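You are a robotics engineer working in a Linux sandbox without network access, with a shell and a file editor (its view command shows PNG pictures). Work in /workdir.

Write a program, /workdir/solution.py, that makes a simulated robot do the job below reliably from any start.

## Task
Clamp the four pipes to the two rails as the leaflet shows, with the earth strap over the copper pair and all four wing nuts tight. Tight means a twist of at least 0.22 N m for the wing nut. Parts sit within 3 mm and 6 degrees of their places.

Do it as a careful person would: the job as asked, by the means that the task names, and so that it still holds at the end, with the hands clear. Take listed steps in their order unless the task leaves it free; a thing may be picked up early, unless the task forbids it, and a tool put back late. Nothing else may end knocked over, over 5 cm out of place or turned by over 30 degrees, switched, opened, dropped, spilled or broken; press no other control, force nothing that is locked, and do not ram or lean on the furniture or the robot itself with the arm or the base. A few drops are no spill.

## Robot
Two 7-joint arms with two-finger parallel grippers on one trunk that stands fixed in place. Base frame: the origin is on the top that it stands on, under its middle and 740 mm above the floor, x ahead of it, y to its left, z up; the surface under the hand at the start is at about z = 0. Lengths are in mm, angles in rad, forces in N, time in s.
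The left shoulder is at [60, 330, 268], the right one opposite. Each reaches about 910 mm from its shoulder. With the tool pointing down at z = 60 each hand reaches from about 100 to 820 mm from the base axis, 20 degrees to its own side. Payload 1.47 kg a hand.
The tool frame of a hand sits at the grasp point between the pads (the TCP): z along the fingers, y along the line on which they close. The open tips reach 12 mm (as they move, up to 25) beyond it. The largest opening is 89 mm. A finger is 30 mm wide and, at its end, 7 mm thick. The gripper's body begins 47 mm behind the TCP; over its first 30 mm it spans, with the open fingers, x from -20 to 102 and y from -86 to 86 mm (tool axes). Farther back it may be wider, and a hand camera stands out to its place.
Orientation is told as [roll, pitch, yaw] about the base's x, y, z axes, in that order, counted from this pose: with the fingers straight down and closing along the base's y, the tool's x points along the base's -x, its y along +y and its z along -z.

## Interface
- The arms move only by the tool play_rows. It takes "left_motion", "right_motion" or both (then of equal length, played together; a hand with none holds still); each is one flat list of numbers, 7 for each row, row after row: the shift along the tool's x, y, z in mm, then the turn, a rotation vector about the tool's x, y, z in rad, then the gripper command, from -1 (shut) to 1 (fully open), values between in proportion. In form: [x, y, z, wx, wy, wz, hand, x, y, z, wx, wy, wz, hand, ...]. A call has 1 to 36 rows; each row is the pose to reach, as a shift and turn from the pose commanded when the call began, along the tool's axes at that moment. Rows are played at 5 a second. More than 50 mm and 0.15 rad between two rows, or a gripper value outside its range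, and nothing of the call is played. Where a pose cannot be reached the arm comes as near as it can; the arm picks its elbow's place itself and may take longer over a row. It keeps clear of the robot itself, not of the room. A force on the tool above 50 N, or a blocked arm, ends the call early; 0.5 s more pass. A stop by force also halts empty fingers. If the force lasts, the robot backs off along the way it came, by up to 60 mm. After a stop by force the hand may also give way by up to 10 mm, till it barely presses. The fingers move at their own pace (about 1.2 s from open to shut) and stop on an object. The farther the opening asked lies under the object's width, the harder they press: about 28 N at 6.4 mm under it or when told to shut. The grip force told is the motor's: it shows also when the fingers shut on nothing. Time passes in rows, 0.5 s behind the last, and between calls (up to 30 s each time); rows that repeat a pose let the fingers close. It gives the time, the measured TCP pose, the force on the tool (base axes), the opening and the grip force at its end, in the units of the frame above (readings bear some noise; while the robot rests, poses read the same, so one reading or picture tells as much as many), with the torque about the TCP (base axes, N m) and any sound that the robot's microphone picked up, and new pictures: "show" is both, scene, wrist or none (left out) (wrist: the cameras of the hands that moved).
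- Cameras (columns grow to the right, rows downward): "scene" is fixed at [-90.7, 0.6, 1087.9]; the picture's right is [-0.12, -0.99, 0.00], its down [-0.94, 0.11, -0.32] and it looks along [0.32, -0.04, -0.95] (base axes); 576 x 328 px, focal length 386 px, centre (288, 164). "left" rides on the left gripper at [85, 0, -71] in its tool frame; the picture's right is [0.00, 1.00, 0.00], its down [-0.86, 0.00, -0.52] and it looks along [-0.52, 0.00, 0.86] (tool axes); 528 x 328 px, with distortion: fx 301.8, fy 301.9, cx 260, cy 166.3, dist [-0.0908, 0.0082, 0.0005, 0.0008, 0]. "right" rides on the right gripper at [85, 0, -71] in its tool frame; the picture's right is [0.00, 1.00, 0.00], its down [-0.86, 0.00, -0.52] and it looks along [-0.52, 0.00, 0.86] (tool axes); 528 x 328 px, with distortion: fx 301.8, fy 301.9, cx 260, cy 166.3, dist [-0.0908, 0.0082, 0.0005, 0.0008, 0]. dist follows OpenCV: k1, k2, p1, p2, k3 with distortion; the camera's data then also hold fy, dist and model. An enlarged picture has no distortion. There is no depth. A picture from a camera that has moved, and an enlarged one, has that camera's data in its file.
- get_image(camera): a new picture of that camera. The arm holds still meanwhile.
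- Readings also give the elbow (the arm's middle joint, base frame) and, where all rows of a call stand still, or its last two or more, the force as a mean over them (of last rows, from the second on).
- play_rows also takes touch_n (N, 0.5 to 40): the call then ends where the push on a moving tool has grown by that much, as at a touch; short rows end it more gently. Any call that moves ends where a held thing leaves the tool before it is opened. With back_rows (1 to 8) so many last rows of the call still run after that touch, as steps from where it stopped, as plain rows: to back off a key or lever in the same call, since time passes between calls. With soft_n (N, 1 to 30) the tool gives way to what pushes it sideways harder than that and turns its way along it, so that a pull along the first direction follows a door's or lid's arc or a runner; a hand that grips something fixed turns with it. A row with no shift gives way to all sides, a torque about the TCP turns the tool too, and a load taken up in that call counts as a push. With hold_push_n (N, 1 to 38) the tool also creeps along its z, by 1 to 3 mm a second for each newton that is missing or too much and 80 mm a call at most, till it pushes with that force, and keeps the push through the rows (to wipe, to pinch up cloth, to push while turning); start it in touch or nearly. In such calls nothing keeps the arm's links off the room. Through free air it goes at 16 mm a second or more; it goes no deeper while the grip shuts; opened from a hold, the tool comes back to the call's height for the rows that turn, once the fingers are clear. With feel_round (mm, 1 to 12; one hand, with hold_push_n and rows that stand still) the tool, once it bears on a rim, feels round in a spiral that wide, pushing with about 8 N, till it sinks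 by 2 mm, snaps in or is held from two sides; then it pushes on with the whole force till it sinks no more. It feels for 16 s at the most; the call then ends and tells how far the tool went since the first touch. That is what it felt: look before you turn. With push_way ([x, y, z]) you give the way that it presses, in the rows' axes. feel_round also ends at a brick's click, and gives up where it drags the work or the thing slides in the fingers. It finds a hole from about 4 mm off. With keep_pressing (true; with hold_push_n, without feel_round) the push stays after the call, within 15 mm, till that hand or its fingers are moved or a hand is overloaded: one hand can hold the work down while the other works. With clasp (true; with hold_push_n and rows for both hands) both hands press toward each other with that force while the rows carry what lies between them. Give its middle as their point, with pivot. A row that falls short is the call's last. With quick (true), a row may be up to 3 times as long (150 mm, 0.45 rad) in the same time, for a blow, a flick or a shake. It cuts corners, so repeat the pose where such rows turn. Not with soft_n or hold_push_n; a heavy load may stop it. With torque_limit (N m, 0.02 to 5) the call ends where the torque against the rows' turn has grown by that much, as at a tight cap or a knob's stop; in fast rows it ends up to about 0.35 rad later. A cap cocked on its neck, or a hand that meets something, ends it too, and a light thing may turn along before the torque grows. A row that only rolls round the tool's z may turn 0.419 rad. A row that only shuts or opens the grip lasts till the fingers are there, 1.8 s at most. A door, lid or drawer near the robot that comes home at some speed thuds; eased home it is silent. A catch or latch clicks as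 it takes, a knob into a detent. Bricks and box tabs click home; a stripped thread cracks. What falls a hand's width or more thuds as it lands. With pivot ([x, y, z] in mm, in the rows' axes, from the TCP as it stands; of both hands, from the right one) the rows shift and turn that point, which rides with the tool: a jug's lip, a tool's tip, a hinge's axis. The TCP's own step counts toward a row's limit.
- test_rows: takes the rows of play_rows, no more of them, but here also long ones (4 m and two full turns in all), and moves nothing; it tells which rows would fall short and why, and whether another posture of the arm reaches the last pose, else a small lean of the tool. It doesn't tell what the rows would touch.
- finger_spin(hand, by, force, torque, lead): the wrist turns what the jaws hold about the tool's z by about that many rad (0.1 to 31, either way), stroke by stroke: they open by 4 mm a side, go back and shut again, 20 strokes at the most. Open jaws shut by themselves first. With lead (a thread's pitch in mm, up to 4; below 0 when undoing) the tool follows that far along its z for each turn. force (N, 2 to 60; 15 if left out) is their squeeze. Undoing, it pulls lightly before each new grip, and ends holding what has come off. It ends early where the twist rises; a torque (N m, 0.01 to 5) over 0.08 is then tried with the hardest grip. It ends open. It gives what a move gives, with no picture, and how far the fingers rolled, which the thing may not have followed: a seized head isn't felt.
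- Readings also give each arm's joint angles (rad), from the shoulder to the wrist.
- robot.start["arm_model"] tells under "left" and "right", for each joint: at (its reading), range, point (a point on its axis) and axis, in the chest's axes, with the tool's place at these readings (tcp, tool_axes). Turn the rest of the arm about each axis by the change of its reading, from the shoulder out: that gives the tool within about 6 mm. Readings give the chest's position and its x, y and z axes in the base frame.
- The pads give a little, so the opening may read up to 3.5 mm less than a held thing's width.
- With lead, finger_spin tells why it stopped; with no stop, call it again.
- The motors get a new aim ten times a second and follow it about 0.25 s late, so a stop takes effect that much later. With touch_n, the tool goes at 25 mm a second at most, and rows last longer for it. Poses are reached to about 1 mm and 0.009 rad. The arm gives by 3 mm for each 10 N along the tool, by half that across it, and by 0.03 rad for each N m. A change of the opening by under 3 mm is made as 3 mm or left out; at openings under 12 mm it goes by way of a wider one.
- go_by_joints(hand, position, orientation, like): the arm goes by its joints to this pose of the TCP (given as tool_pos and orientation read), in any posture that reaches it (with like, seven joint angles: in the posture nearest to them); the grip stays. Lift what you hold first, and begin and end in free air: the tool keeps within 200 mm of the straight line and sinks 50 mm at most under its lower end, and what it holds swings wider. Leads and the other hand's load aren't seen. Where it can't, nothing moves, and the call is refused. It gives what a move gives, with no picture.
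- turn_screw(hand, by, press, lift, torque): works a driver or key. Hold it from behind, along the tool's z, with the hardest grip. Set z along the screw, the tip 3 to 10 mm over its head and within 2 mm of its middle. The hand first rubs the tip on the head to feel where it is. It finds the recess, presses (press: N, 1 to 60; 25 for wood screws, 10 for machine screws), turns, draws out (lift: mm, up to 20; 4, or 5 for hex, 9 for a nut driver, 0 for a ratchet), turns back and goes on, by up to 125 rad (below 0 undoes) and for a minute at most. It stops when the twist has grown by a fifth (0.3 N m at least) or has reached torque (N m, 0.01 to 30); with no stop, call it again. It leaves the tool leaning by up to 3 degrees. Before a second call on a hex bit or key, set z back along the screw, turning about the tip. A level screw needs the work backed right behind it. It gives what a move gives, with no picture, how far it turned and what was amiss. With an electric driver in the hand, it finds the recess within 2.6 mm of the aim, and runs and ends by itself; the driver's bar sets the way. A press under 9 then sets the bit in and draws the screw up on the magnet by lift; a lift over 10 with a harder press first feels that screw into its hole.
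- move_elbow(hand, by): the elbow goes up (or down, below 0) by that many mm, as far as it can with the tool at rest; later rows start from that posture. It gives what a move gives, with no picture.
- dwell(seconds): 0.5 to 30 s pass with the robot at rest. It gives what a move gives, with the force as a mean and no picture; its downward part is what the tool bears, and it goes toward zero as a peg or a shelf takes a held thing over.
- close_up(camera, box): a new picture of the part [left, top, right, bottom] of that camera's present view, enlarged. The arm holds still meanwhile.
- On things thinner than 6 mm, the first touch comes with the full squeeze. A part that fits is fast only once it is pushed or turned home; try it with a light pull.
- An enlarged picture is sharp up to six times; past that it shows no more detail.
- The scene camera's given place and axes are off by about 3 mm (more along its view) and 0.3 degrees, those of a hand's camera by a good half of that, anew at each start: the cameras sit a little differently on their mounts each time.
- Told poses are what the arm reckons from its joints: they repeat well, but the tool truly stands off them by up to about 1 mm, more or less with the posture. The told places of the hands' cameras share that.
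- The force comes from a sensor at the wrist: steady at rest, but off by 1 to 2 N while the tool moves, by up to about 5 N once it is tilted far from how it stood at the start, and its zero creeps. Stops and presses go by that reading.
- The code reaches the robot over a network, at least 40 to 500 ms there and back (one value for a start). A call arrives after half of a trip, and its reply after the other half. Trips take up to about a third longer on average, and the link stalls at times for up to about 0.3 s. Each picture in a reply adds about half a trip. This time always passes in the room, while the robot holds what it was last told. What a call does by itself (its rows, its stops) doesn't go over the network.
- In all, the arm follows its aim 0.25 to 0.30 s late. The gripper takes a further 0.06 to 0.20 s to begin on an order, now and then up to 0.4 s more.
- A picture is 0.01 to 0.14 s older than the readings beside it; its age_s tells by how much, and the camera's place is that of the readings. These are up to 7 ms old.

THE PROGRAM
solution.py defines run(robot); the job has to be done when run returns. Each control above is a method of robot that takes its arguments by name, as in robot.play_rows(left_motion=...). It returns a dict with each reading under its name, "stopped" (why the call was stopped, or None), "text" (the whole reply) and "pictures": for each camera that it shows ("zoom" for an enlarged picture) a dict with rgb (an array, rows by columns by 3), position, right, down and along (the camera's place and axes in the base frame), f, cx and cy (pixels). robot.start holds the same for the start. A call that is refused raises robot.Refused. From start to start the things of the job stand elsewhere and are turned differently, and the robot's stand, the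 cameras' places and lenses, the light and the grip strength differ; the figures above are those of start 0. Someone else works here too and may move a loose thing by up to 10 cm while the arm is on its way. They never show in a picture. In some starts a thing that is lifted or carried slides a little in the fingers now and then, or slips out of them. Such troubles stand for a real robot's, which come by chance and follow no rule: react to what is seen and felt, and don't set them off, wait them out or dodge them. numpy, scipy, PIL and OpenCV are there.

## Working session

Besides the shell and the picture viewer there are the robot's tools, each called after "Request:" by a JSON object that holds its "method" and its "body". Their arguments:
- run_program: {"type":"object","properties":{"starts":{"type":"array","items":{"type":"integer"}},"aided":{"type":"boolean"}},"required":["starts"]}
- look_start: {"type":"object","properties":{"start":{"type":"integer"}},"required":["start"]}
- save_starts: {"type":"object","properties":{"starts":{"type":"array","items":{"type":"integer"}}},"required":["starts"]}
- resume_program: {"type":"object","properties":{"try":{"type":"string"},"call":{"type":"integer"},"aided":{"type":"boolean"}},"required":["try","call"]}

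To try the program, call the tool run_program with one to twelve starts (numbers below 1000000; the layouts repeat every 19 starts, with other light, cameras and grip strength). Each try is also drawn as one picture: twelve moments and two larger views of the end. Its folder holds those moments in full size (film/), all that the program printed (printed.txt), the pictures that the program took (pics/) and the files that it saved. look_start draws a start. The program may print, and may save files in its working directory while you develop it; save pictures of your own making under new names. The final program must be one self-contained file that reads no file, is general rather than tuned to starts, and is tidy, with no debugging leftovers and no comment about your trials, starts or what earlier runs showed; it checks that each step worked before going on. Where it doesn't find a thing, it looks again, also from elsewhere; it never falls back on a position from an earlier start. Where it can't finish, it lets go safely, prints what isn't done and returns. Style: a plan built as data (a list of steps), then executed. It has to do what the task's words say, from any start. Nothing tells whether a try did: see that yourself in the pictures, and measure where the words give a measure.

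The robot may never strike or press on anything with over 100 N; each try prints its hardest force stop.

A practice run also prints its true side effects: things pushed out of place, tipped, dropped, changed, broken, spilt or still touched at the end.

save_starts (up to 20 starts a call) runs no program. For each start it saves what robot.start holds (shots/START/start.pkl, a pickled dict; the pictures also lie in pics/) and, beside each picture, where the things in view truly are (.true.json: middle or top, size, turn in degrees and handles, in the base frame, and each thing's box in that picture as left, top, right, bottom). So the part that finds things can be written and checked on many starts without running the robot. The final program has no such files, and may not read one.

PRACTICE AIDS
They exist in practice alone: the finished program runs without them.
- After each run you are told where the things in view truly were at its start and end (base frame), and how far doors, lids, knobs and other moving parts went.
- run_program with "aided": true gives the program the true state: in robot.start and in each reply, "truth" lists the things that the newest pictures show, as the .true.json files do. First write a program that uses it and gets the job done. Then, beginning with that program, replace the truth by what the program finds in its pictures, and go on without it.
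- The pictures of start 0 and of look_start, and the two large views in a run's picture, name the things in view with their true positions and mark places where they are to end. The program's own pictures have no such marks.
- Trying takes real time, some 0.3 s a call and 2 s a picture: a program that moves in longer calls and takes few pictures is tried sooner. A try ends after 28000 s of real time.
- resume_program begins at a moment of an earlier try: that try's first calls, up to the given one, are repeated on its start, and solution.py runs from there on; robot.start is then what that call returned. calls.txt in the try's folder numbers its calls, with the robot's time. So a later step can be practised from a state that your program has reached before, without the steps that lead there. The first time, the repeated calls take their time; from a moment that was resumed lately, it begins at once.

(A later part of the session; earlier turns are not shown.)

```bash
cd /workdir && wc -l src/*.py && cat src/a_core.py src/c_arm.py
```

```text
    97 src/a_core.py
    78 src/b_kin.py
   189 src/c_arm.py
   225 src/d_shapes.py
   169 src/e_vision.py
   321 src/f_find.py
   277 src/g_room.py
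   294 src/h_grasp.py
   697 src/i_job.py
   102 src/j_plan.py
  2449 total
"""Clamp four pipes to two rails: saddles, pipes, tops, earth strap, wing nuts.

Lengths are in mm and angles in degrees unless a name says otherwise. A pose is a 4 x 4 matrix.
"""
from collections import Counter
from contextlib import suppress
from dataclasses import dataclass, replace
from functools import lru_cache
from itertools import product

import cv2
import numpy as np
from scipy.optimize import least_squares
from scipy.spatial.transform import Rotation

# ---------------------------------------------------------------------------------------------
# Poses
# ---------------------------------------------------------------------------------------------


def pose(position=(0, 0, 0), axes=np.eye(3)):
    matrix = np.eye(4)
    matrix[:3, :3], matrix[:3, 3] = axes, position
    return matrix


def shift(x=0.0, y=0.0, z=0.0):
    return pose((x, y, z))


@lru_cache(2048)
def turn(axis, angle):
    return pose(axes=Rotation.from_euler(axis, angle, degrees=True).as_matrix())


def nudge(six):
    """The pose of a shift and a rotation vector (rad)."""
    return pose(six[:3], Rotation.from_rotvec(six[3:]).as_matrix())


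def inverse(matrix):
    return pose(-matrix[:3, :3].T @ matrix[:3, 3], matrix[:3, :3].T)


def moved(matrix, points):
    return np.asarray(points) @ np.swapaxes(matrix[..., :3, :3], -1, -2) + (
        matrix[:3, 3] if matrix.ndim == 2 else matrix[..., None, :3, 3])


def between(a, b):
    """Shift and rotation vector (rad) that lead from pose a to pose b, in a's axes."""
    step = inverse(a) @ b
    return np.r_[step[:3, 3], Rotation.from_matrix(step[:3, :3]).as_rotvec()]


def distance(a, b):
    return float(np.linalg.norm(a[:3, 3] - b[:3, 3]))


def angle_between(a, b):
    return float(np.degrees(np.linalg.norm(between(a, b)[3:])))


def heading(matrix):
    return float(np.degrees(np.arctan2(matrix[1, 0], matrix[0, 0])))


def unit(vectors):
    return vectors / (np.linalg.norm(vectors, axis=-1, keepdims=True) + 1e-12)


def downward(position, bearing, pitch=0.0):
    """Tool pose with the fingers down, the camera toward bearing and the camera tipped up by pitch."""
    return shift(*position) @ turn('z', bearing) @ turn('y', -pitch) @ turn('x', 180)


def raised(matrix, height):
    return shift(z=height) @ matrix


def lean(tools):
    """How far the fingers point away from straight down."""
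    return np.degrees(np.arccos(np.clip(-np.asarray(tools)[..., 2, 2], -1, 1)))


class Trouble(Exception):
    """A step didn't work."""


class Missing(Trouble):
    """A part isn't where it should be."""

    def __init__(self, message, kind, near):
        super().__init__(message)
        self.kind, self.near = kind, near


# ---------------------------------------------------------------------------------------------
# One arm with its gripper and camera
# ---------------------------------------------------------------------------------------------

FULL_OPENING = 88.8
LEVEL = turn('y', 180)
CAMERA = pose((85, 0, -71), np.array([[0, 1, 0], [-0.856, 0, -0.517], [-0.517, 0, 0.856]]).T)
CAMERA[:3, :3] = Rotation.from_matrix(CAMERA[:3, :3]).as_matrix()
CAMERA_PITCH, CAMERA_FOCAL, CAMERA_SIZE = 31.1, 301.8, np.array([528, 328])
CAMERA_CENTRE = np.array([260, 166.3])


def tip_length(opening):
    """How far the finger tips reach beyond the TCP."""
    return np.sqrt(55 ** 2 - (opening / 2 - 8.93) ** 2) - 30.04


class Picture:
    """A picture without distortion, with the pose of its camera and of the tool that carries it."""

    def __init__(self, data, opening, mount=np.eye(4)):
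        axes = Rotation.from_matrix(np.array([data['right'], data['down'], data['along']]).T).as_matrix()
        self.rgb = np.ascontiguousarray(data['rgb'][..., :3])
        self.told, self.opening, self.covers = pose(data['position'], axes), opening, {}
        self.camera, self.tool = self.told @ mount, self.told @ inverse(CAMERA)
        self.focal, self.centre = data['f'], np.array([data['cx'], data['cy']]) - 0.5
        self.size = np.array(self.rgb.shape[1::-1])

    @property
    def eye(self):
        return self.camera[:3, 3]

    def local(self, points):
        return (points - self.eye) @ self.camera[:3, :3]

    def pixels(self, points):
        local = self.local(points)
        return self.focal * local[..., :2] / np.maximum(local[..., 2:], 1) + self.centre

    def rays(self, pixels):
        flat = (np.asarray(pixels, float) - self.centre) / self.focal
        return np.concatenate([flat, np.ones_like(flat[..., :1])], -1) @ self.camera[:3, :3].T

    def at_height(self, pixels, height):
        rays = self.rays(pixels)
        return self.eye + rays * (height - self.eye[2]) / rays[..., 2:]

    def contains(self, pixels, margin=0):
        return np.all((pixels >= margin) & (pixels <= self.size - 1 - margin), -1)

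    def cover(self, shape, place):
        """The drawing of a thing that stays where it is."""
        key = shape, place.tobytes(), self.camera.tobytes()
        if key not in self.covers:
            self.covers[key] = shape.draw(self, place).astype(np.int16)
        return self.covers[key]

    def shown(self, things):
        """Those of the things that may come into the picture."""
        def inside(shape, place):
            local = self.local(moved(place, shape.middle))
            return np.all(np.abs(self.focal * local[:2] + (self.centre - self.size / 2) * local[2])
                          < self.size / 2 * local[2] + 1.5 * shape.radius * self.focal)
        return [thing for thing in things if inside(*thing)]


class Arm:
    def __init__(self, robot, side):
        self.robot, self.side, self.chain = robot, side, Chain(robot.start, side)
        self.mount, self.load, self.other = np.eye(4), None, None
        x, y, _ = self.chain.shoulder
        self.parking = downward((x + 90, y + np.sign(y) * 560, 370), np.sign(y) * 81)
        self.read(robot.start)
        self.aim, self.grip = self.tool, FULL_OPENING

    def read(self, reply):
        def own(name):
            return reply[f'{self.side}_{name}']
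        self.tool = pose(own('tool_pos'), Rotation.from_euler('xyz', own('orientation')).as_matrix()) @ LEVEL
        self.joints, self.opening = np.array(own('joint angles')), own('opening')
        self.force, self.torque = np.array(own('ft_force')), np.array(own('torque'))
        return reply

    def radius(self, point):
        return float(np.linalg.norm(point[:2] - self.chain.shoulder[:2]))

    def rows(self, path, grips):
        rows = np.c_[[between(self.aim, goal) for goal in path], np.clip(2 * np.array(grips) / FULL_OPENING - 1, -1, 1)]
        for last, row in zip(rows, rows[1:]):
            if last[3:6] @ row[3:6] < -4:
                row[3:6] -= 2 * np.pi * unit(row[3:6])
        return {f'{self.side}_motion': rows.ravel().tolist()}

    def verdict(self, path):
        try:
            return self.robot.test_rows(**self.rows(path, [self.grip] * len(path)))['text']
        except self.robot.Refused:
            return ''

    def can(self, path):
        """Whether the arm can follow the poses without meeting its limits or the robot itself."""
        return 'every row is in reach' in self.verdict(path)

    def could(self, goal):
        """Whether any posture of the arm reaches the pose."""
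        text = self.verdict([goal])
        return 'every row is in reach' in text or 'another posture' in text

    def check_load(self, stop):
        if self.load and (self.opening < 2 or 'left the tool' in (stop or '')):
            kind, self.load = self.load.kind, None
            raise Missing(f'the {kind.name} slipped out of the fingers', kind, self.tool[:3, 3])

    def jump(self, goal, like):
        """Go by the joints; tells whether the robot found a way."""
        angles = Rotation.from_matrix((goal @ LEVEL)[:3, :3]).as_euler('xyz')
        try:
            reply = self.read(self.robot.go_by_joints(
                hand=self.side, position=goal[:3, 3].tolist(), orientation=angles.tolist(), like=list(map(float, like))))
        except self.robot.Refused:
            return False
        arrived = not reply['stopped'] and distance(self.tool, goal) < 4
        self.aim = goal if arrived else self.tool
        self.check_load(reply['stopped'])
        return arrived

    def play(self, path, grips=None, **options):
        """Play poses as rows; tells why the robot stopped, or None."""
        grips = grips or [self.grip] * len(path)
        self.grip = grips[-1]
        for first in range(0, len(path), 36):
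            part = slice(first, first + 36)
            try:
                reply = self.read(self.robot.play_rows(**self.rows(path[part], grips[part]), **options))
            except self.robot.Refused as refusal:
                raise Trouble(f'the robot refused a move: {refusal}') from refusal
            stop = reply['stopped'] or ('out of reach' if 'out of reach' in reply['text'] else None)
            self.aim = self.tool if stop or 'hold_push_n' in options else path[part][-1]
            self.check_load(stop)
            if stop:
                return stop
        return None

    def line(self, goal, step=45.0, start=None):
        """Poses along the straight way to the goal."""
        start = self.aim if start is None else start
        way = between(start, goal)
        count = int(max(1, np.ceil(np.linalg.norm(way[:3]) / step), np.ceil(np.linalg.norm(way[3:]) / 0.14)))
        return [start @ nudge(way * (i + 1) / count) for i in range(count)]

    def go(self, goal, step=45.0, **options):
        return self.play(self.line(goal, step), **options)

    def press(self, path, force, **options):
        """Play poses while pushing straight down."""
        return self.play(path, hold_push_n=force, push_way=(-self.aim[2, :3]).tolist(), **options)

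    @property
    def carried(self):
        return self.tool @ self.load.place

    def set_grip(self, opening):
        return self.play([self.aim], [opening])

    def photo(self, box=(0, 0, *CAMERA_SIZE)):
        reply = self.robot.close_up(camera=self.side, box=[int(v) for v in box])
        picture = Picture(reply['pictures']['zoom'], self.opening, self.mount)
        self.tool = picture.tool
        return picture

    def photo_of(self, points, margin):
        """An enlarged picture that holds the points, with a margin in mm."""
        local = moved(inverse(self.tool @ CAMERA), points)
        flat = local[:, :2] / local[:, 2:]
        flat = flat * (1 - 0.085 * np.minimum(1.2, (flat ** 2).sum(1, keepdims=True)))
        low, high = CAMERA_FOCAL * flat.min(0) + CAMERA_CENTRE, CAMERA_FOCAL * flat.max(0) + CAMERA_CENTRE
        size = high - low + 2 * margin * CAMERA_FOCAL / local[:, 2].mean()
        size = CAMERA_SIZE * np.clip((size / CAMERA_SIZE).max(), 1 / 6, 1)
        corner = np.clip((low + high - size) / 2, 0, CAMERA_SIZE - size)
        return self.photo(np.round([*corner, *(corner + size)]))


def viewpoint(target, bearing, reach, pitch=CAMERA_PITCH, above=0.0):
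    """Tool pose from which the camera sees the target at that distance, so many degrees above the picture's middle."""
    tool = downward((0, 0, 0), bearing, pitch)
    seen = moved(tool @ CAMERA @ turn('x', above), [0, 0, reach])
    return shift(*(np.asarray(target) - seen)) @ tool
```

```bash
cd /workdir && cat src/i_job.py | head -520
```

```text
# ---------------------------------------------------------------------------------------------
# Looking, fetching and putting down
# ---------------------------------------------------------------------------------------------

RELAY_COST, RELEASE, SECTORS, SPIN_OPENING = 4, 7, (210, 180, 150), 50
SLIDES = list(product((-4, 0, 4), (0, 4, 8), (-16, -8, 0, 8, 16)))
LONG_SLIDES = [(x, 0, 0) for x in range(-24, 25, 4) if abs(x) > 4]


class Workplace:
    """Both arms and what they know of the room."""

    def __init__(self, robot, kinds):
        self.arms = [Arm(robot, side) for side in ('left', 'right')]
        self.arms[1].other, self.arms[0].other = self.arms
        self.room = Room([arm.chain.shoulder for arm in self.arms])
        self.kinds, self.plates, self.mishaps, self.losses, self.phantoms = kinds, {}, [], [], []
        self.refused, self.detours = [], Counter()

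    def wanted(self, kind):
        return self.kinds.count(kind) - sum(part.kind is kind for part in self.room.mounted)

    def user_of(self, step):
        """The arm that is best placed for the step's seat."""
        def drawbacks(arm):
            unable = step.kind is not None and not self.seat_poses(arm, step, plain_hold(step.kind))
            return unable, abs(arm.radius(moved(self.plates[arm], step.seat[:3, 3])) - 450)
        return min(self.plates, key=drawbacks)

    def send(self, arm, goal, final=None):
        (posture,), (able,) = arm.chain.postures(goal, None if final is None else arm.chain.postures(final)[0])
        return able and travel(arm, self.room.space(), goal, posture)

    def park(self, arm):
        if distance(arm.aim, arm.parking) > 20:
            self.send(arm, arm.parking)

    def move(self, arm, goal, final=None):
        """Take an arm through free air to a pose from which it can go on to the final one; tells whether it did."""
        self.park(arm.other)
        return self.send(arm, goal, final)

    def view(self, arm, target, reach, bearing=None, pitch=25):
        """Bring the camera to where it sees the target, as near to that bearing and pitch as it can get."""
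        space, choices = self.room.space(), np.array(list(product(range(0, 360, 20), (30, 15, 0, -15))))
        tools = np.array([viewpoint(target, turned, reach, tipped, above=8) for turned, tipped in choices])
        joints, able = space.reach(arm, tools, round(arm.opening), 16, 30)
        able &= space.in_sight((tools @ CAMERA)[:, :3, 3], target)
        costs = np.abs(choices[:, 1] - pitch) / 15 + strain(arm, joints, arm.opening) + (
            0.5 * np.abs(joints - arm.joints).sum(1) if bearing is None
            else np.abs((choices[:, 0] - bearing + 180) % 360 - 180) / 15)
        return any(self.move(arm, tools[i]) for i in [i for i in np.argsort(costs) if able[i]][:6])

    def sweep(self, depth):
        """Pictures of the whole table, taken along a line at this depth, with the arm that took each."""
        pictures = {}
        for arm in self.arms[::-1]:
            shoulder = arm.chain.shoulder[1]
            for y in shoulder + np.sign(shoulder) * np.arange(-230, 571, 200):
                outward = 90 * np.sign(y - shoulder)
                if any(self.move(arm, viewpoint((depth, y, 0), b, 450, 21, 10)) for b in (outward, -outward)):
                    pictures.update({arm.photo(box): arm for box in ((0, 0, 330, 215), (198, 0, 528, 215))})
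        return pictures

    def survey(self):
        """Find the plate, the rack and the leaflet, measure the cameras on the plate, and find the loose parts."""
        room, pictures = self.room, {}
        for arm in self.arms:
            if arm.aim[2, 3] < 350:
                arm.go(raised(arm.aim, 350 - arm.aim[2, 3]))
        for depth in (320, 400, 260):
            pictures.update(self.sweep(depth))
            table = TopView(pictures)
            found = [(shape, *find_fixture(pictures, shape, table.match(pattern, yaws)), least)
                     for shape, pattern, yaws, least in FIXTURES]
            if all(borne > least for *_, borne, least in found):
                break
        else:
            raise Trouble("the plate, the rack and the leaflet didn't all show")
        rack, leaflet, plate = (place for _, place, *_ in found)
        room.fixtures += [(RACK, rack), (LEAFLET, leaflet), (PLATE, plate)]
        room.clutter = TopView(pictures, room.things()).clutter(TALLEST)
        for arm in self.arms[::-1]:
            self.calibrate(arm)
        if not self.plates:
            raise Trouble("no camera gets a good view of the plate")
        for picture, arm in pictures.items():
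            picture.camera = picture.told @ arm.mount
        room.fixtures[-3] = RACK, find_fixture(pictures, RACK, rack)[0]
        for picture in pictures:
            self.take_in(picture, set(self.kinds), DOUBTFUL)
        room.clutter = TopView(pictures, room.things()).clutter(TALLEST)

    def calibrate(self, arm):
        """Measure the plate, and how the arm's camera sits, from four sides; in doubt, from four others."""
        middle, best = moved(self.room.plate, (0, 0, 30)), 0.6
        outward = np.degrees(np.arctan2(*(middle - arm.chain.shoulder)[1::-1]))
        for turned in (outward, outward + 40) if arm.radius(middle) < 760 else ():
            pictures = [arm.photo((40, 0, 488, 278))
                        for bearing, pitch, reach in ((-120, 10, 330), (-40, 25, 300), (40, 0, 330), (130, 15, 300))
                        if self.view(arm, middle, reach, turned + bearing, pitch)]
            if len(pictures) < 3:
                continue
            mount, plate, borne = calibrate(pictures, PLATE, self.room.plate)
            if borne > best:
                plate = max((plate, plate @ turn('z', 180)),
                            key=lambda place: support([match_edges(picture, STUDS, place, 1) for picture in pictures]))
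                best, arm.mount, self.plates[arm], self.room.fixtures[-1] = borne, mount, plate, (PLATE, plate)
            if best > 0.8:
                return

    def take_in(self, picture, kinds, least, every_rest=False):
        """Bring the list of loose parts up to date with what a picture shows with at least this quality."""
        room = self.room
        settled = picture.shown(room.fixtures + [(part.kind.shape, part.place) for part in room.mounted])
        for seen in sorted(spot_parts(picture, kinds, settled, every_rest), key=lambda part: -part.quality):
            rivals = [part for part in room.loose if part.clashes(seen)]
            if self.is_likely(seen) and seen.quality > max([least] + [part.quality for part in rivals]):
                room.loose = [part for part in room.loose if part not in rivals] + [seen]

    def known(self, kind):
        return [part for part in self.room.loose if part.kind is kind and part.quality > SURE]

    def is_likely(self, seen):
        """Whether a sighting is within reach, and neither of the robot, nor of the leaflet, nor of a mistaken thing."""
        if min(arm.radius(seen.middle) for arm in self.arms) > 850:
            return False
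        on_robot = any(np.linalg.norm((seen.middle - moved(foot, (-back, 0, 0)))[:2]) < 62
                       for shape, foot in self.room.fixtures[:3] for back in (0, 70 * (shape is COLUMN)))
        x, y, _ = moved(inverse(self.room.fixtures[-2][1]), seen.middle)
        mistaken = seen.quality < 0.85 and any(
            part.kind is seen.kind and np.linalg.norm(part.middle - seen.middle) < 12 for part in self.phantoms)
        return not (on_robot or mistaken or (x > 0 and abs(y) < 215))

    def scan(self, kind, spot, bearing):
        """Look at a spot of the table; tells whether a part of this kind has turned up there."""
        room = self.room
        spot = np.array([*spot[:2], min(40, room.space().ground(spot))])
        arms = sorted(self.arms, key=lambda arm: abs(arm.radius(spot) - 350))
        arm = next((arm for arm in arms if self.view(arm, spot, 330, bearing)), None)
        if arm is None:
            return False
        picture = arm.photo((40, 0, 488, 278))
        room.loose = [part for part in room.loose if not vanished(picture, part)]
        earlier = self.known(kind)
        self.take_in(picture, {other for other in self.kinds if self.wanted(other)}, SURE)
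        if len(self.known(kind)) <= len(earlier):
            self.take_in(picture, {kind}, DOUBTFUL, every_rest=True)
        for part in self.known(kind):
            if part not in earlier and room.space(without=part).sunk(kind.shape, part.place) > 0.05:
                room.loose.remove(part)
                if not self.rummage(kind, part.middle):
                    room.loose.append(replace(part, quality=SURE))
        return len(self.known(kind)) > len(earlier)

    def rummage(self, kind, spot):
        """Look at a spot from four sides; tells whether a part of this kind has turned up on or between other things."""
        room, spot, pictures = self.room, np.array([*spot[:2], 40]), []
        room.loose = [part for part in room.loose if part.quality > SURE or np.linalg.norm(part.middle - spot) > 100]
        for arm in sorted(self.arms, key=lambda arm: abs(arm.radius(spot) - 400)):
            if len(pictures) < 3 and not arm.load:
                arm.set_grip(FULL_OPENING)
                pictures += [arm.photo_of(spot[None], HEAP_REACH + kind.shape.radius)
                             for bearing, pitch in ((0, 0), (90, 15), (180, 0), (270, 15))
                             if self.view(arm, spot, 300, heading(room.plate) + bearing, pitch)]
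        seen = sight_perched(pictures, kind, spot, room) if len(pictures) > 1 else None
        if seen is None or seen.quality <= SURE:
            return False
        room.loose.append(seen)
        return True

    def looks(self, kind, near):
        """Where to look for a part: around where it may be, where one was lost before, and all over the table."""
        yield from product([self.scan], [near], (None, 0, 120, 240))
        if len(self.known(kind)) < self.wanted(kind):
            lost_at = [spot for other, spot in self.losses[::-1] if other is kind and spot is not near][:2]
            yield from product([self.scan], lost_at, (60, 180, 300))
            heaps = list(moved(self.room.plate, lattice(span(55), span(115), (0, 0), 115)))
            heaps += [near] * int(min(np.linalg.norm((spot - near)[:2]) for spot in heaps) > 80)
            spots = lattice((90, 550), span(600, self.room.plate[1, 3]), (0, 0), 240)
            yield from sorted([*product([self.rummage], heaps), *product([self.scan], spots, [None])],
                              key=lambda look: min(np.linalg.norm((look[1] - spot)[:2]) for spot in (near, *lost_at)))

    def search(self, kind, near):
        """Look until a part of this kind turns up; if none does, the doubtful sightings are kept for a closer look."""
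        earlier = list(self.room.loose)
        if any(look(kind, *where) for look, *where in self.looks(kind, near)):
            self.room.loose = [part for part in self.room.loose if part.quality > SURE or part in earlier]
        else:
            self.phantoms.clear()

    def inspect(self, arm, part):
        """Measure a loose part from close by."""
        kind, shape = part.kind, part.kind.shape
        picture = arm.photo_of(moved(part.place, shape.corners), 18)
        others = picture.shown(self.room.things(without=part))

        def refit(place, slack):
            place, borne = fit([picture], shape, place, slack, 4, others=others)
            return Sighting(kind, place, borne * min(1, likeness(picture, shape, place, others) * (1 + part.perched)))
        seen = refit(part.place, (4, 4, 0.3, 0.5, 0.5, 4))
        if not part.perched and (seen.quality < 0.8 or kind is NUT):
            spot = moved(part.place, shape.middle if kind.anchor is None else kind.anchor)
            floor = max(0, moved(part.place, shape.corners)[:, 2].min())
            rival = sight(picture, kind, (*spot[:2], floor * (floor > 2)), 14, range(len(kind.rests)), others)
            seen = max(seen, refit(rival.place, (2, 2, 0.5, 3, 3, 2)), key=lambda option: option.quality)
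        if seen.quality < SURE - 0.1 * (part.quality > SURE):
            self.room.loose.remove(part)
            self.phantoms.append(part)
            raise Missing(f"the {kind.name} isn't where it was seen", kind, part.middle)
        part.place, part.quality = seen.place, max(seen.quality, SURE + 0.01)

    def is_refused(self, arm, tool):
        return any(by is arm and distance(tool, other) < 12 and angle_between(tool, other) < 7
                   for by, other in self.refused)

    def seat_poses(self, arm, step, load, headroom=0.5):
        """Tool poses at which the arm can mount what it holds, with their costs, the best first."""
        if arm not in self.plates:
            return []
        space, seat, grip = self.room.space(), self.plates[arm] @ step.seat, load.grip
        tools = np.array([seat @ turn('z', yaw) @ inverse(load.place) for yaw in step.yaws])
        joints, able = space.reach(arm, tools, grip.width + RELEASE, 0, headroom)
        able &= (lean(tools) < step.lean) & space.reach(arm, raised(tools, 75), grip.width, 6, 3, joints)[1]
        costs = strain(arm, joints, grip.opening) + lean(tools) / 15
        if step.kind is NUT:
            for angle in range(30, step.sweep + 1, 30):
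                turned = joints + np.eye(7)[6] * arm.chain.clockwise * np.radians(angle)
                able &= np.abs(turned[:, 6]) < arm.chain.limits[6, 1] - 0.05
                able &= space.fits_hand(tools @ turn('z', angle), SPIN_OPENING, 2, 0.5)
                costs = np.maximum(costs, strain(arm, turned, SPIN_OPENING))
            outward = self.plates[arm][:3, 0] * np.sign(step.seat[0, 3])
            costs += 2 * step.fetch * (1 + tools[:, :3, 0] @ outward)
        return sorted(((costs[i], tools[i]) for i in np.flatnonzero(able) if not self.is_refused(arm, tools[i])),
                      key=lambda option: option[0])

    def best_grasp(self, step, part):
        """The cheapest way on with this part: straight to the step's seat, by way of a free spot, or a push."""
        space = self.room.space(without=part)
        setback = 4 * sum(np.linalg.norm(spot - part.middle) < 25 for spot in self.mishaps)
        best = None
        for option in self.ranked(space, part, grasps(space, part)):
            if best and option.cost + setback >= best.cost:
                break
            load = Load(part.kind, option.held, option.grip)
            ways = [(RELAY_COST + cost + self.detours['relay'] * (2 + cost / 4), False)
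                    for cost, _ in ways_down(load, option.tool @ option.held)[:1]]
            if step.accepts(load):
                ways += [(cost / 2, True) for cost, _ in self.seat_poses(option.arm, step, load)[:1]]
            for cost, direct in ways:
                if not best or option.cost + setback + cost < best.cost:
                    best = replace(option, cost=option.cost + setback + cost, direct=direct)
        limit = best.cost - 2 * self.detours['push'] if best else np.inf
        strokes = pushes(space, self.arms, part) if push_cost(part) < limit else []
        strokes = sorted((stroke for stroke in strokes if stroke.cost < limit), key=lambda stroke: stroke.cost)
        for first in range(0, len(strokes), 600):
            options = self.ranked(space, part, strokes[first:first + 600])
            if options and options[0].cost < limit:
                return options[0]
        return best

    def ranked(self, space, part, options):
        """The options that an arm can take, the cheapest first."""
        options = [option for arm in self.arms if arm.radius(part.middle) < 850
                   for option in within_reach(arm, space, part, options) if not self.is_refused(arm, option.tool)]
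        for option in options:
            option.cost += 1.5 * (not self.is_looking(option, part))
        return sorted(options, key=lambda option: option.cost)

    @staticmethod
    def is_looking(grasp, part):
        look = look_pose(grasp.tool, part.kind.shape, part.place)
        return (distance(grasp.arm.aim, look) < 30 and angle_between(grasp.arm.aim, look) < 25
                and turned_over(grasp.arm.joints) == turned_over(grasp.posture))

    def choose(self, step):
        """The part of the step's kind that is easiest to take; if none can be taken, what is known is put in doubt."""
        while True:
            parts = sorted((part for part in self.room.loose if part.kind is step.kind), key=lambda part: -part.quality)
            plans = [(self.best_grasp(step, part), part, rank >= self.wanted(step.kind))
                     for rank, part in enumerate(parts) if rank < self.wanted(step.kind) or part.quality > SURE]
            plans = [(grasp.cost + 30 * (part.quality <= SURE) + 40 * spare * (1 - part.quality) - 50 * part.perched, part)
                     for grasp, part, spare in plans if grasp]
            if plans:
                return min(plans, key=lambda plan: plan[0])[1]
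            self.detours['doubt'] += 1
            self.refused.clear()
            known = self.known(step.kind)
            if self.detours['doubt'] > 6:
                raise Trouble(f'no {step.kind.name} is to be had')
            if self.detours['doubt'] % 2:
                for part in known:
                    self.room.clear_around(part)
            else:
                self.room.loose = [part for part in self.room.loose if part not in known]
                self.search(step.kind, known[0].middle if known else self.room.plate[:3, 3])

    def approach(self, step, part):
        """Bring a hand to where it sees the part and can go on to grasp it."""
        measured = False
        for _ in range(40):
            grasp = self.best_grasp(step, part)
            if grasp is None:
                break
            arm = grasp.arm
            self.park(arm.other)
            if abs(arm.grip - grasp.grip.opening) > 1:
                arm.set_grip(grasp.grip.opening)
            if measured and self.is_looking(grasp, part):
                if arm.can(grasp.path):
                    return grasp
            elif arm.could(grasp.tool) and self.move(arm, look_pose(grasp.tool, part.kind.shape, part.place), grasp.tool):
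                self.inspect(arm, part)
                measured = True
                continue
            self.refused.append((arm, grasp.tool))
        raise Trouble(f'no hand gets at the {part.kind.name}')

    def take(self, step, part):
        """Pick the part up, or push it to where that can be done; gives the grasp."""
        grasp = self.approach(step, part)
        try:
            if grasp.arm.go(grasp.before):
                raise Trouble(f"the hand doesn't get down to the {part.kind.name}")
            (self.push if grasp.held is None else self.pick)(part, grasp)
        except Trouble as trouble:
            self.refused.append((grasp.arm, grasp.tool))
            self.mishaps.append(part.middle)
            if part.perched and part in self.room.loose:
                self.room.loose.remove(part)
                raise Missing(str(trouble), part.kind, part.middle) from trouble
            raise
        return grasp

    def push(self, part, grasp):
        arm, tool, way = grasp.arm, grasp.tool, unit(grasp.push)
        stop = arm.go(tool, 5, touch_n=3) or arm.go(shift(*grasp.push) @ tool, 3, touch_n=12)
        self.detours['push'] += 1
        slid = max(0, (arm.tool - tool)[:3, 3] @ way)
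        behind = shift(*-min(slid, 4) * way) @ raised(arm.aim, 2)
        upward = [behind, raised(behind, 20), raised(behind, 45)]
        arm.play(upward if arm.can(upward) else [behind, behind @ shift(z=-20), behind @ shift(z=-45)])
        arm.set_grip(SPIN_OPENING)
        self.room.loose.remove(part)
        self.search(part.kind, part.middle + 0.7 * slid * way)
        if stop and slid < 30:
            raise Trouble(f"the {part.kind.name} can't be pushed that way")

    def pick(self, part, grasp):
        arm, grip, tool = grasp.arm, grasp.grip, grasp.tool
        above = tool @ shift(z=-grip.bite - 30)
        on_floor = overlaps(tool[None], part, grip)[0] < 7 and part.kind is NUT
        arm.go(raised(tool, -4 * on_floor), 5, touch_n=2 if on_floor else 4)
        if arm.tool[2, 3] > tool[2, 3] + 3:
            arm.go(above)
            raise Trouble(f'the fingers met something on the way to the {part.kind.name}')
        if on_floor:
            arm.go(raised(arm.aim, 1.2))
        arm.set_grip(0)
        width = arm.opening
        as_planned = -3.6 < width - grip.width < 2.5
        if width < 2 or not (as_planned or (part.kind is NUT and grip is not WING_FLATS)):
            arm.set_grip(grip.opening)
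            arm.go(above)
            raise Trouble(f'the fingers shut on {width:.0f} mm instead of {grip.width:.0f} mm')
        self.room.loose.remove(part)
        arm.load = Load(part.kind, shift(*-between(tool, arm.tool)[:3] * (1, 0, 1)) @ grasp.held, grip, as_planned)
        arm.go(above, 15)
        self.lift_clear(arm)
        self.measure_load(arm)

    def lift_clear(self, arm):
        """Raise the hand until it and its load are free of the things below."""
        tools = np.array([raised(arm.aim, height) for height in range(0, 100, 10)])
        first = np.argmax(self.room.space().fits_hand(tools, round(arm.opening), 6, 10, arm.load))
        if first:
            arm.go(tools[first], 15)

    @staticmethod
    def measure_load(arm):
        """See how the load lies in the fingers, in which it may have slid or turned."""
        load, shape = arm.load, arm.load.kind.shape
        if load.kind in PIPES or not load.known:
            return 1
        picture = arm.photo_of(moved(arm.tool @ load.place, shape.corners), 8)

        def refit(slide):
            place, borne = fit([picture], shape, picture.tool @ slide @ load.place, (2, 0.3, 1, 0.3, 2, 0.3), 2.5,
                               picture.tool[:3, :3])
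            return inverse(picture.tool) @ place, borne
        held, borne = refit(np.eye(4))
        if borne < 0.75:
            pads = shift(z=tip_length(load.grip.width) - 5)
            slides = SLIDES if load.kind is NUT else SLIDES + LONG_SLIDES
            rival, better = max((refit(shift(x, 0, z) @ pads @ turn('y', tilt) @ inverse(pads))
                                 for x, z, tilt in slides), key=lambda result: result[1])
            if better > borne + 0.1:
                held, borne = rival, better
        if borne > 0.45:
            load.place = held
        return borne

    @staticmethod
    def let_go(arm, spare):
        """Open the fingers and draw the hand off; gives the part as it was left."""
        load, arm.load = arm.load, None
        part = Sighting(load.kind, arm.tool @ load.place, 0.9)
        arm.set_grip(min(FULL_OPENING, arm.opening + spare))
        if abs(arm.aim[2, 1]) > 0.4:
            arm.go(arm.aim @ shift(z=-30), 10)
        arm.go(raised(arm.aim, 50), 25)
        return part

    def set_down(self, arm, user):
        """Put the load on a free spot of the table, for the user arm to take it from there."""
        load = arm.load
        ways = [tool for _, tool in ways_down(load, arm.aim @ load.place) if load.known]
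        ways.append(set_down_pose(load, downward((0, 0, 0), 0) @ pose(axes=load.place[:3, :3]))[0])
        for tool in (tool for way in ways for tool in set_down_poses(arm, self.room.space(), way, user)[:4]):
            if not (self.move(arm, raised(tool, 45), tool) and arm.can(arm.line(tool))):
                continue
            arm.go(raised(tool, 35))
            arm.go(raised(tool, -8), 3, touch_n=3)
            if arm.tool[2, 3] < tool[2, 3] - 2.5:
                arm.go(raised(tool, -1))
            if arm.tool[2, 3] < tool[2, 3] + 8:
                part = self.let_go(arm, 16)
                part.place = settled(part.kind, part.place)
                self.room.loose.append(part)
                return
            arm.go(raised(tool, 60))
        raise Trouble(f'there is no room to put the {arm.load.kind.name} down')

    def withdraw(self, arm):
        """Put down what the hand still holds, and take it clear of the work."""
        with suppress(Trouble):
            if arm.load:
                self.lift_clear(arm)
                self.set_down(arm, arm)
        with suppress(Trouble):
            if arm.load:
                arm.go(raised(arm.aim, -arm.aim[2, 3]), 5, touch_n=3)
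                self.let_go(arm, 16)
            self.park(arm)


# ---------------------------------------------------------------------------------------------
# Mounting
# ---------------------------------------------------------------------------------------------

THREAD_PITCH, THREAD_START = 1.25, 5
TIGHT, TIGHT_IF_PRISED = 0.42, 0.3  # N m; the second counts once the wings prise the fingers apart


def rolled(tool, angle, step, sinking=0.0):
    """Poses that turn the tool clockwise in steps of so many degrees, and go down by so much for each turn."""
    angles = np.linspace(0, angle, int(np.ceil(abs(angle) / step)) + 1)[1:]
    return [tool @ shift(z=sinking * a / 360) @ turn('z', a) for a in angles]


def hemmed_in(place, part):
    """Whether a loose part lies so near the plate that the pipes, once they are on, leave no room for the fingers."""
    corners = moved(inverse(place.room.plate) @ part.place, part.kind.shape.corners)
    gap = np.linalg.norm(np.maximum(0, np.abs(corners[:, :2]) - 100), axis=1).min()
    by_column = min(arm.radius(part.middle) for arm in place.arms) < 150
    needed = 25 if part.kind is not NUT or part.place[2, 2] > 0.5 else 130 if by_column else 55
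    return part.kind not in PIPES and part.quality > SURE and gap < needed


def make_room(place, step):
    """Move the parts that the pipes would hem in to free spots."""
    for _ in range(12):
        options = [(place.best_grasp(step, part), part) for part in place.room.loose if hemmed_in(place, part)]
        options = [(grasp.cost, part) for grasp, part in options if grasp]
        if not options:
            return
        arm = place.take(step, min(options, key=lambda option: option[0])[1]).arm
        if arm.load:
            place.set_down(arm, place.user_of(step))


def come_over(place, arm, step, tool, height, back=0):
    """Bring the hand over and behind a pose from which it can do the step; tells whether it got there."""
    over = raised(tool, height)
    joints, able = place.room.space().reach(arm, over @ shift(-back), round(arm.opening), 0, 0)
    if able[0] and self_gaps(arm.chain, joints, arm.opening)[0] > 20:
        over = over @ shift(-back)
    if arm.could(tool) and place.move(arm, over, tool):
        if arm.can(arm.line(tool) + rolled(tool, step.sweep, 20)):
            return True
    place.refused.append((arm, tool))
    return False


def hover(place, arm, step, height, back=0):
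    """Bring the load over and behind its seat; gives the seat, turned as the load is."""
    for _, tool in place.seat_poses(arm, step, arm.load, headroom=-2.5)[:8]:
        if come_over(place, arm, step, tool, height, back):
            return tool @ arm.load.place
    place.refused += [(arm, place.plates[arm] @ step.seat @ turn('z', yaw) @ inverse(arm.load.place)) for yaw in step.yaws]
    raise Trouble(f"the {arm.side} hand doesn't get to the seat")


def sight_studs(place, arm, step, seat):
    """The seat, moved to where the camera sees the studs from both sides of the load."""
    tips, tool = moved(place.plates[arm], step.studs), seat @ inverse(arm.load.place)
    above = raised(tool, step.entry + 25)
    shifts = []
    for tip, side in zip(tips[[0, -1]], (1, -1)):
        eye = (above @ CAMERA)[:3, 3]
        ray = tool[:3, :3] @ (-0.17, 0.22 * side, 1)
        view = shift(*(tip - ray * (tip[2] - eye[2]) / ray[2] - eye)) @ above
        if place.room.space().fits_hand(view, arm.load.grip.width, 6, 6, arm.load) and arm.can(arm.line(view)):
            arm.go(view)
            found, shown = find_stud_end(arm.photo_of(tip[None], 12), tip)
            if shown > 0.45:
                shifts.append(found - tip)
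    return shift(*np.mean(shifts, 0)) @ seat if shifts else seat
```

```bash
cd /workdir && sed -n 520,700p src/i_job.py; cat src/j_plan.py
```

```text
def over_seat(arm, seat):
    return arm.carried[2, 3] - seat[2, 3]


def lower(arm, seat, height, to=-3, step=4):
    """Come over the seat at this height, and go on down until the load touches something."""
    tool = seat @ inverse(arm.load.place)
    arm.play(arm.line(raised(tool, height + 14)) + [raised(tool, height + h) for h in (7, 2, 0, 0)])
    arm.go(raised(tool, to), step, touch_n=4)


def check_hold(place, arm, seat):
    """Make sure that the load still lies in the fingers as it did."""
    place.measure_load(arm)
    error = between(seat, arm.carried)
    if np.linalg.norm(error[:2]) > 2.5 or np.degrees(np.linalg.norm(error[3:])) > 3:
        raise Trouble(f'the {arm.load.kind.name} has shifted in the fingers')


def slip_on(place, arm, step):
    """Slip a saddle, a top or the strap over its studs."""
    seat = sight_studs(place, arm, step, hover(place, arm, step, step.entry + 40))
    place.measure_load(arm)
    lower(arm, seat, step.entry + 4)
    if over_seat(arm, seat) > 1.5:
        arm.go(raised(arm.aim, -over_seat(arm, seat) - 3), 3, touch_n=6)
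    for push in (6, 12):
        if over_seat(arm, seat) > 1.5:
            check_hold(place, arm, seat)
        if over_seat(arm, seat) > 1.5:
            arm.press([arm.aim] * 3, push, feel_round=4)
    if over_seat(arm, seat) > 2.5:
        raise Trouble(f'the {step.kind.name} stays {over_seat(arm, seat):.0f} mm over its seat')
    confirm(place, arm, step, seat)


def lay_in(place, arm, step):
    """Lay a pipe in the grooves of its saddles."""
    seat = hover(place, arm, step, 75)
    lower(arm, seat, 38, to=-4)
    for push in (6, 9):
        if over_seat(arm, seat) > 1.5:
            arm.go(raised(arm.aim, -over_seat(arm, seat) - 3), 4, touch_n=push)
    if over_seat(arm, seat) > 15:
        raise Trouble(f'the {step.kind.name} stays {over_seat(arm, seat):.0f} mm over its seat')
    confirm(place, arm, step, seat)


def confirm(place, arm, step, seat):
    """Let go, and see whether the part sits."""
    shape, part = step.kind.shape, place.let_go(arm, RELEASE)
    place.room.loose.append(part)
    look = look_pose(arm.aim, shape, seat)
    if arm.can(arm.line(look)):
        arm.go(look)
    picture = arm.photo_of(moved(seat, shape.corners), 8)
    others = picture.shown(place.room.things(without=part))
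    starts, slack = [seat, part.place], (2, 2, 1, 0.5, 0.5, 2)
    if step.kind in PIPES:
        starts, slack = [seat @ shift(x) for x in (0, -5, 5, -10, 10)], (3, 0.3, 0.05, 0.01, 0.01, 0.3)
    part.place, borne = max((fit([picture], shape, start, slack, 3, seat[:3, :3], others) for start in starts),
                            key=lambda result: result[1])
    error = between(seat, part.place)
    if borne < 0.45 or np.linalg.norm(error[:3]) > 2.7 or np.degrees(np.linalg.norm(error[4:])) > 4.5:
        raise Trouble(f"the {step.kind.name} doesn't sit right")
    place.room.loose.remove(part)
    place.room.mounted.append(part)


def start_nut(place, arm, step):
    """Set a wing nut on its stud, and turn it until the thread holds it against a pull."""
    seat = sight_studs(place, arm, step, hover(place, arm, step, step.entry + 30, back=60))
    place.measure_load(arm)
    lower(arm, seat, step.entry + 4, to=step.entry - THREAD_START - 3, step=1.5)
    if over_seat(arm, seat) > step.entry - THREAD_START + 1.5:
        check_hold(place, arm, seat)
        arm.press([arm.aim] * 3, 5, feel_round=3)
    axis = shift(*arm.carried[:2, 3])
    arm.press([axis @ turn('z', -angle) @ inverse(axis) @ arm.aim for angle in range(8, step.sweep + 1, 8)], 4)
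    height = over_seat(arm, seat)
    if height > step.entry - 2 or not (arm.go(raised(arm.aim, 6), 0.7, touch_n=6) or over_seat(arm, seat) < height + 3):
        raise Trouble("the wing nut doesn't catch the thread")
    place.room.mounted.append(place.let_go(arm, 20))


def find_nut(place, arm, nut, seat):
    """Measure how far a nut on its stud is turned and how high it stands."""
    picture = arm.photo_of(moved(seat, NUT.shape.corners), 14)
    others = picture.shown(place.room.things(without=nut))
    starts = search(picture, NUT.shape, [seat @ shift(0, y, z) @ turn('z', yaw) for y, z, yaw in product(
        (-1.5, 0, 1.5), np.arange(-3, 9.1, 1.5), range(0, 180, 6))], 0, 3)
    found, borne = max((fit([picture], NUT.shape, start, (0.05, 1, 2, 0.1, 0.1, 5), 2.5, seat[:3, :3], others)
                        for start in starts), key=lambda result: result[1])
    if borne < 0.5:
        raise Trouble("the wing nut doesn't show on its stud")
    nut.place = found


def grip_wings(arm, path, widest=6.5):
    """Follow the path with open fingers, and shut them on the wings."""
    if arm.play(path + path[-1:] * 2, [SPIN_OPENING] * (len(path) + 1) + [0]) or not 2 < arm.opening < widest:
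        raise Trouble("the fingers don't get hold of the wings")


def turn_down(arm, first, sector, height, idle):
    """Turn a nut that stands so far over its seat until it is tight, by strokes within a sector from the pose first.

    Where that is less than half a turn, the fingers turn the wings the rest of the way as they shut.
    """
    def room():
        return sector + 20 - (heading(first) - heading(arm.aim) + 20) % 360

    for _ in range(24):
        angle = max(1, room())
        path = rolled(arm.aim, angle, 20 if height > 2.5 else 8, THREAD_PITCH * (arm.aim[2, 3] > first[2, 3] + 0.6))
        if arm.play(path + path[-1:] * 2, torque_limit=0.15):
            twists = [0]
            for _ in range(int(room() / 2.5) + 2):
                arm.play(rolled(arm.aim, 2.5, 2.5) * 2)
                twists.append(arm.torque[2] - idle)
                if np.mean(twists[-2:]) > (TIGHT if arm.opening < 5.5 else TIGHT_IF_PRISED):
                    return
        height -= THREAD_PITCH * (angle + max(0, 180 - sector)) / 360
        centred = shift(*np.clip(arm.force[:2] / 13, -1, 1)) @ arm.aim
        grip_wings(arm, [centred, *rolled(centred, -min(180, sector), 23)], 6.5 + max(0, 180 - sector) / 2)
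    raise Trouble("the wing nut doesn't get tight")


def tighten(place, step):
    """Turn a wing nut down its stud until it is tight."""
    seat = place.room.plate @ step.seat
    nut = min((part for part in place.room.mounted if part.kind is NUT), key=lambda part: distance(part.place, seat))
    grasp = Load(NUT, inverse(downward((0, 0, step.entry + 2.5 + tip_length(4)), 0)), WING_FLATS)
    place.room.mounted.remove(nut)
    options = [(cost + 2 * (distance(arm.aim, tool) > 150) + (step.sweep - sector) / 5, arm, tool, sector)
               for arm, sector in product(place.arms, SECTORS)
               for cost, tool in place.seat_poses(arm, replace(step, sweep=sector), grasp)]
    place.room.mounted.append(nut)
    for _, arm, first, sector in sorted(options, key=lambda option: option[0]):
        if come_over(place, arm, replace(step, sweep=sector), first, 35):
            break
    else:
        raise Trouble('no hand gets at the wing nut')
    place.refused.append((arm, first))
    seat = first @ grasp.place
    arm.set_grip(SPIN_OPENING + 10)
    find_nut(place, arm, nut, seat)
    height, idle = nut.place[2, 3] - seat[2, 3], arm.torque[2]
    tool = shift(*(nut.place - seat)[:2, 3], max(0, height - 2)) @ first
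    try:
        if arm.go(tool, 5, touch_n=4):
            raise Trouble('the fingers met something on the way to the wings')
        grip_wings(arm, [tool, *rolled(tool, min(sector, (heading(seat) - heading(nut.place) + 10) % 180 - 10), 23)])
        turn_down(arm, first, sector, height, idle)
    finally:
        arm.set_grip(SPIN_OPENING + 10)
        arm.go(raised(arm.aim, 35), 25)
    find_nut(place, arm, nut, pose(seat[:3, 3], arm.aim[:3, :3]) @ LEVEL)
    if nut.place[2, 3] > seat[2, 3] + 3:
        raise Trouble('the wing nut binds before it is down')


def look_over(place, step):
    """See from two sides that every part still sits where it was mounted."""
    arm, room = place.user_of(step), place.room
    middle = moved(room.plate, (0, 0, 45))
    arm.set_grip(FULL_OPENING)
    pictures = [arm.photo_of(middle[None], 125) for bearing in (45, 225)
                if place.view(arm, middle, 320, heading(room.plate) + bearing, 10)]
    if not pictures:
        raise Trouble('no camera gets a view of the work')
    fits = [fit(pictures, part.kind.shape, part.place, (1, 1, 1, 0.5, 0.5, 1), 3, others=room.things(without=part))
            for part in room.mounted]
    shifts = np.array([(found - part.place)[:3, 3] for part, (found, _) in zip(room.mounted, fits)])
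    for part, (_, borne), offset in zip(room.mounted, fits, shifts - np.median(shifts, 0)):
        if borne < 0.25 or np.linalg.norm(offset) > 3:
            raise Trouble(f"a {part.kind.name} doesn't show in its place")
# ---------------------------------------------------------------------------------------------
# The plan
# ---------------------------------------------------------------------------------------------


@dataclass
class Step:
    """A part to mount, with its seat and the tips of its studs in the plate's axes."""
    name: str
    kind: Kind
    work: callable
    seat: np.ndarray
    studs: tuple = ()
    yaws: tuple = (0, 180)
    lean: float = 22
    sweep: int = 0
    fetch: bool = True
    attempts: int = 20
    needed: bool = True

    @property
    def entry(self):
        """How far over its seat the part meets the studs."""
        return self.studs[0][2] - self.seat[2, 3]

    def accepts(self, load):
        """Whether a part that is held this way can be mounted."""
        upright = lean(self.seat @ inverse(load.place)) < self.lean
        return load.kind is self.kind and upright and (load.kind is not NUT or load.grip is WING_FLATS)


def make_plan():
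    """The steps in the leaflet's order."""
    saddles, pipes, tops, straps, nuts = [], [], [], [], []
    for saddle, top, (y, tip), offset, pair in ((SMALL_SADDLE, SMALL_TOP, SMALL_STUD, 21, (HOT_PIPE, COLD_PIPE)),
                                                (LARGE_SADDLE, LARGE_TOP, LARGE_STUD, 26, (WASTE_PIPE, WASTE_PIPE))):
        axis = RAIL_TOP - KEY_DEPTH + saddle.shape.high[2] + 1.5
        face = axis + 0.7 + top.shape.high[2]
        studs = [(x, y, tip) for x in RAILS]
        for pipe, side, where in zip(pair, (1, -1), ('left', 'right')):
            pipes.append(Step(f'{pipe.name} in the {where} grooves', pipe, lay_in, shift(0, y + side * offset, axis)))
        if saddle is SMALL_SADDLE:
            straps.append(Step('earth strap over the copper pair', STRAP, slip_on, shift(0, y, face), studs))
            face += STRAP_THICKNESS
        for x, stud, rail in zip(RAILS, studs, ('near', 'far')):
            across = shift(x, y) @ turn('z', 90)
            saddles.append(Step(f'{saddle.name} on the {rail} rail', saddle, slip_on,
                                raised(across, RAIL_TOP - KEY_DEPTH), [stud]))
            tops.append(Step(f'{top.name} on the {rail} rail', top, slip_on, raised(across, axis + 0.7), [stud]))
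            nuts.append(Step(f'wing nut on the {rail} {top.name}', NUT, start_nut, shift(x, y, face), [stud],
                             yaws=range(0, 360, 15), lean=4, sweep=120))
            nuts.append(replace(nuts[-1], name=f'{nuts[-1].name} tight', work=tighten, sweep=SECTORS[0], fetch=False))
    room = Step('room beside the plate', None, make_room, shift(), fetch=False, needed=False)
    check = Step('a last look at the work', None, look_over, shift(), fetch=False, attempts=2)
    return [*saddles, room, *pipes, *tops, *straps, *nuts, check]


def carry_out(place, step):
    """Do one step; after trouble look again and try anew."""
    place.refused, place.detours, missing, mountings = [], Counter(), None, 0
    for _ in range(step.attempts):
        try:
            if missing:
                lost, missing = missing, None
                place.losses.append((lost.kind, lost.near))
                place.search(lost.kind, lost.near)
            arm = next((arm for arm in place.arms if arm.load), None)
            if arm:
                place.lift_clear(arm)
            elif not step.fetch:
                return step.work(place, step)
            else:
                grasp = place.take(step, place.choose(step))
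                arm, mountings = grasp.arm, 3 * grasp.direct
            if mountings:
                mountings -= 1
                return step.work(place, arm, step)
            if arm.load:
                if step.kind and not any(place.seat_poses(user, step, plain_hold(step.kind)) for user in place.arms):
                    place.refused.clear()
                place.set_down(arm, place.user_of(step))
                place.detours['relay'] += 1
        except Trouble as trouble:
            print(f'{step.name}: {trouble}')
            missing = trouble if isinstance(trouble, Missing) else None
    if step.needed:
        raise Trouble(f'gave up after {step.attempts} attempts')


def run(robot):
    plan = make_plan()
    place = Workplace(robot, [step.kind for step in plan if step.fetch])
    try:
        place.survey()
        while plan:
            carry_out(place, plan[0])
            print('done:', plan.pop(0).name)
    except Exception as trouble:
        print(f'stopped: {trouble}')
        print('not done:', '; '.join(step.name for step in plan))
    for arm in place.arms:
        place.withdraw(arm)
```

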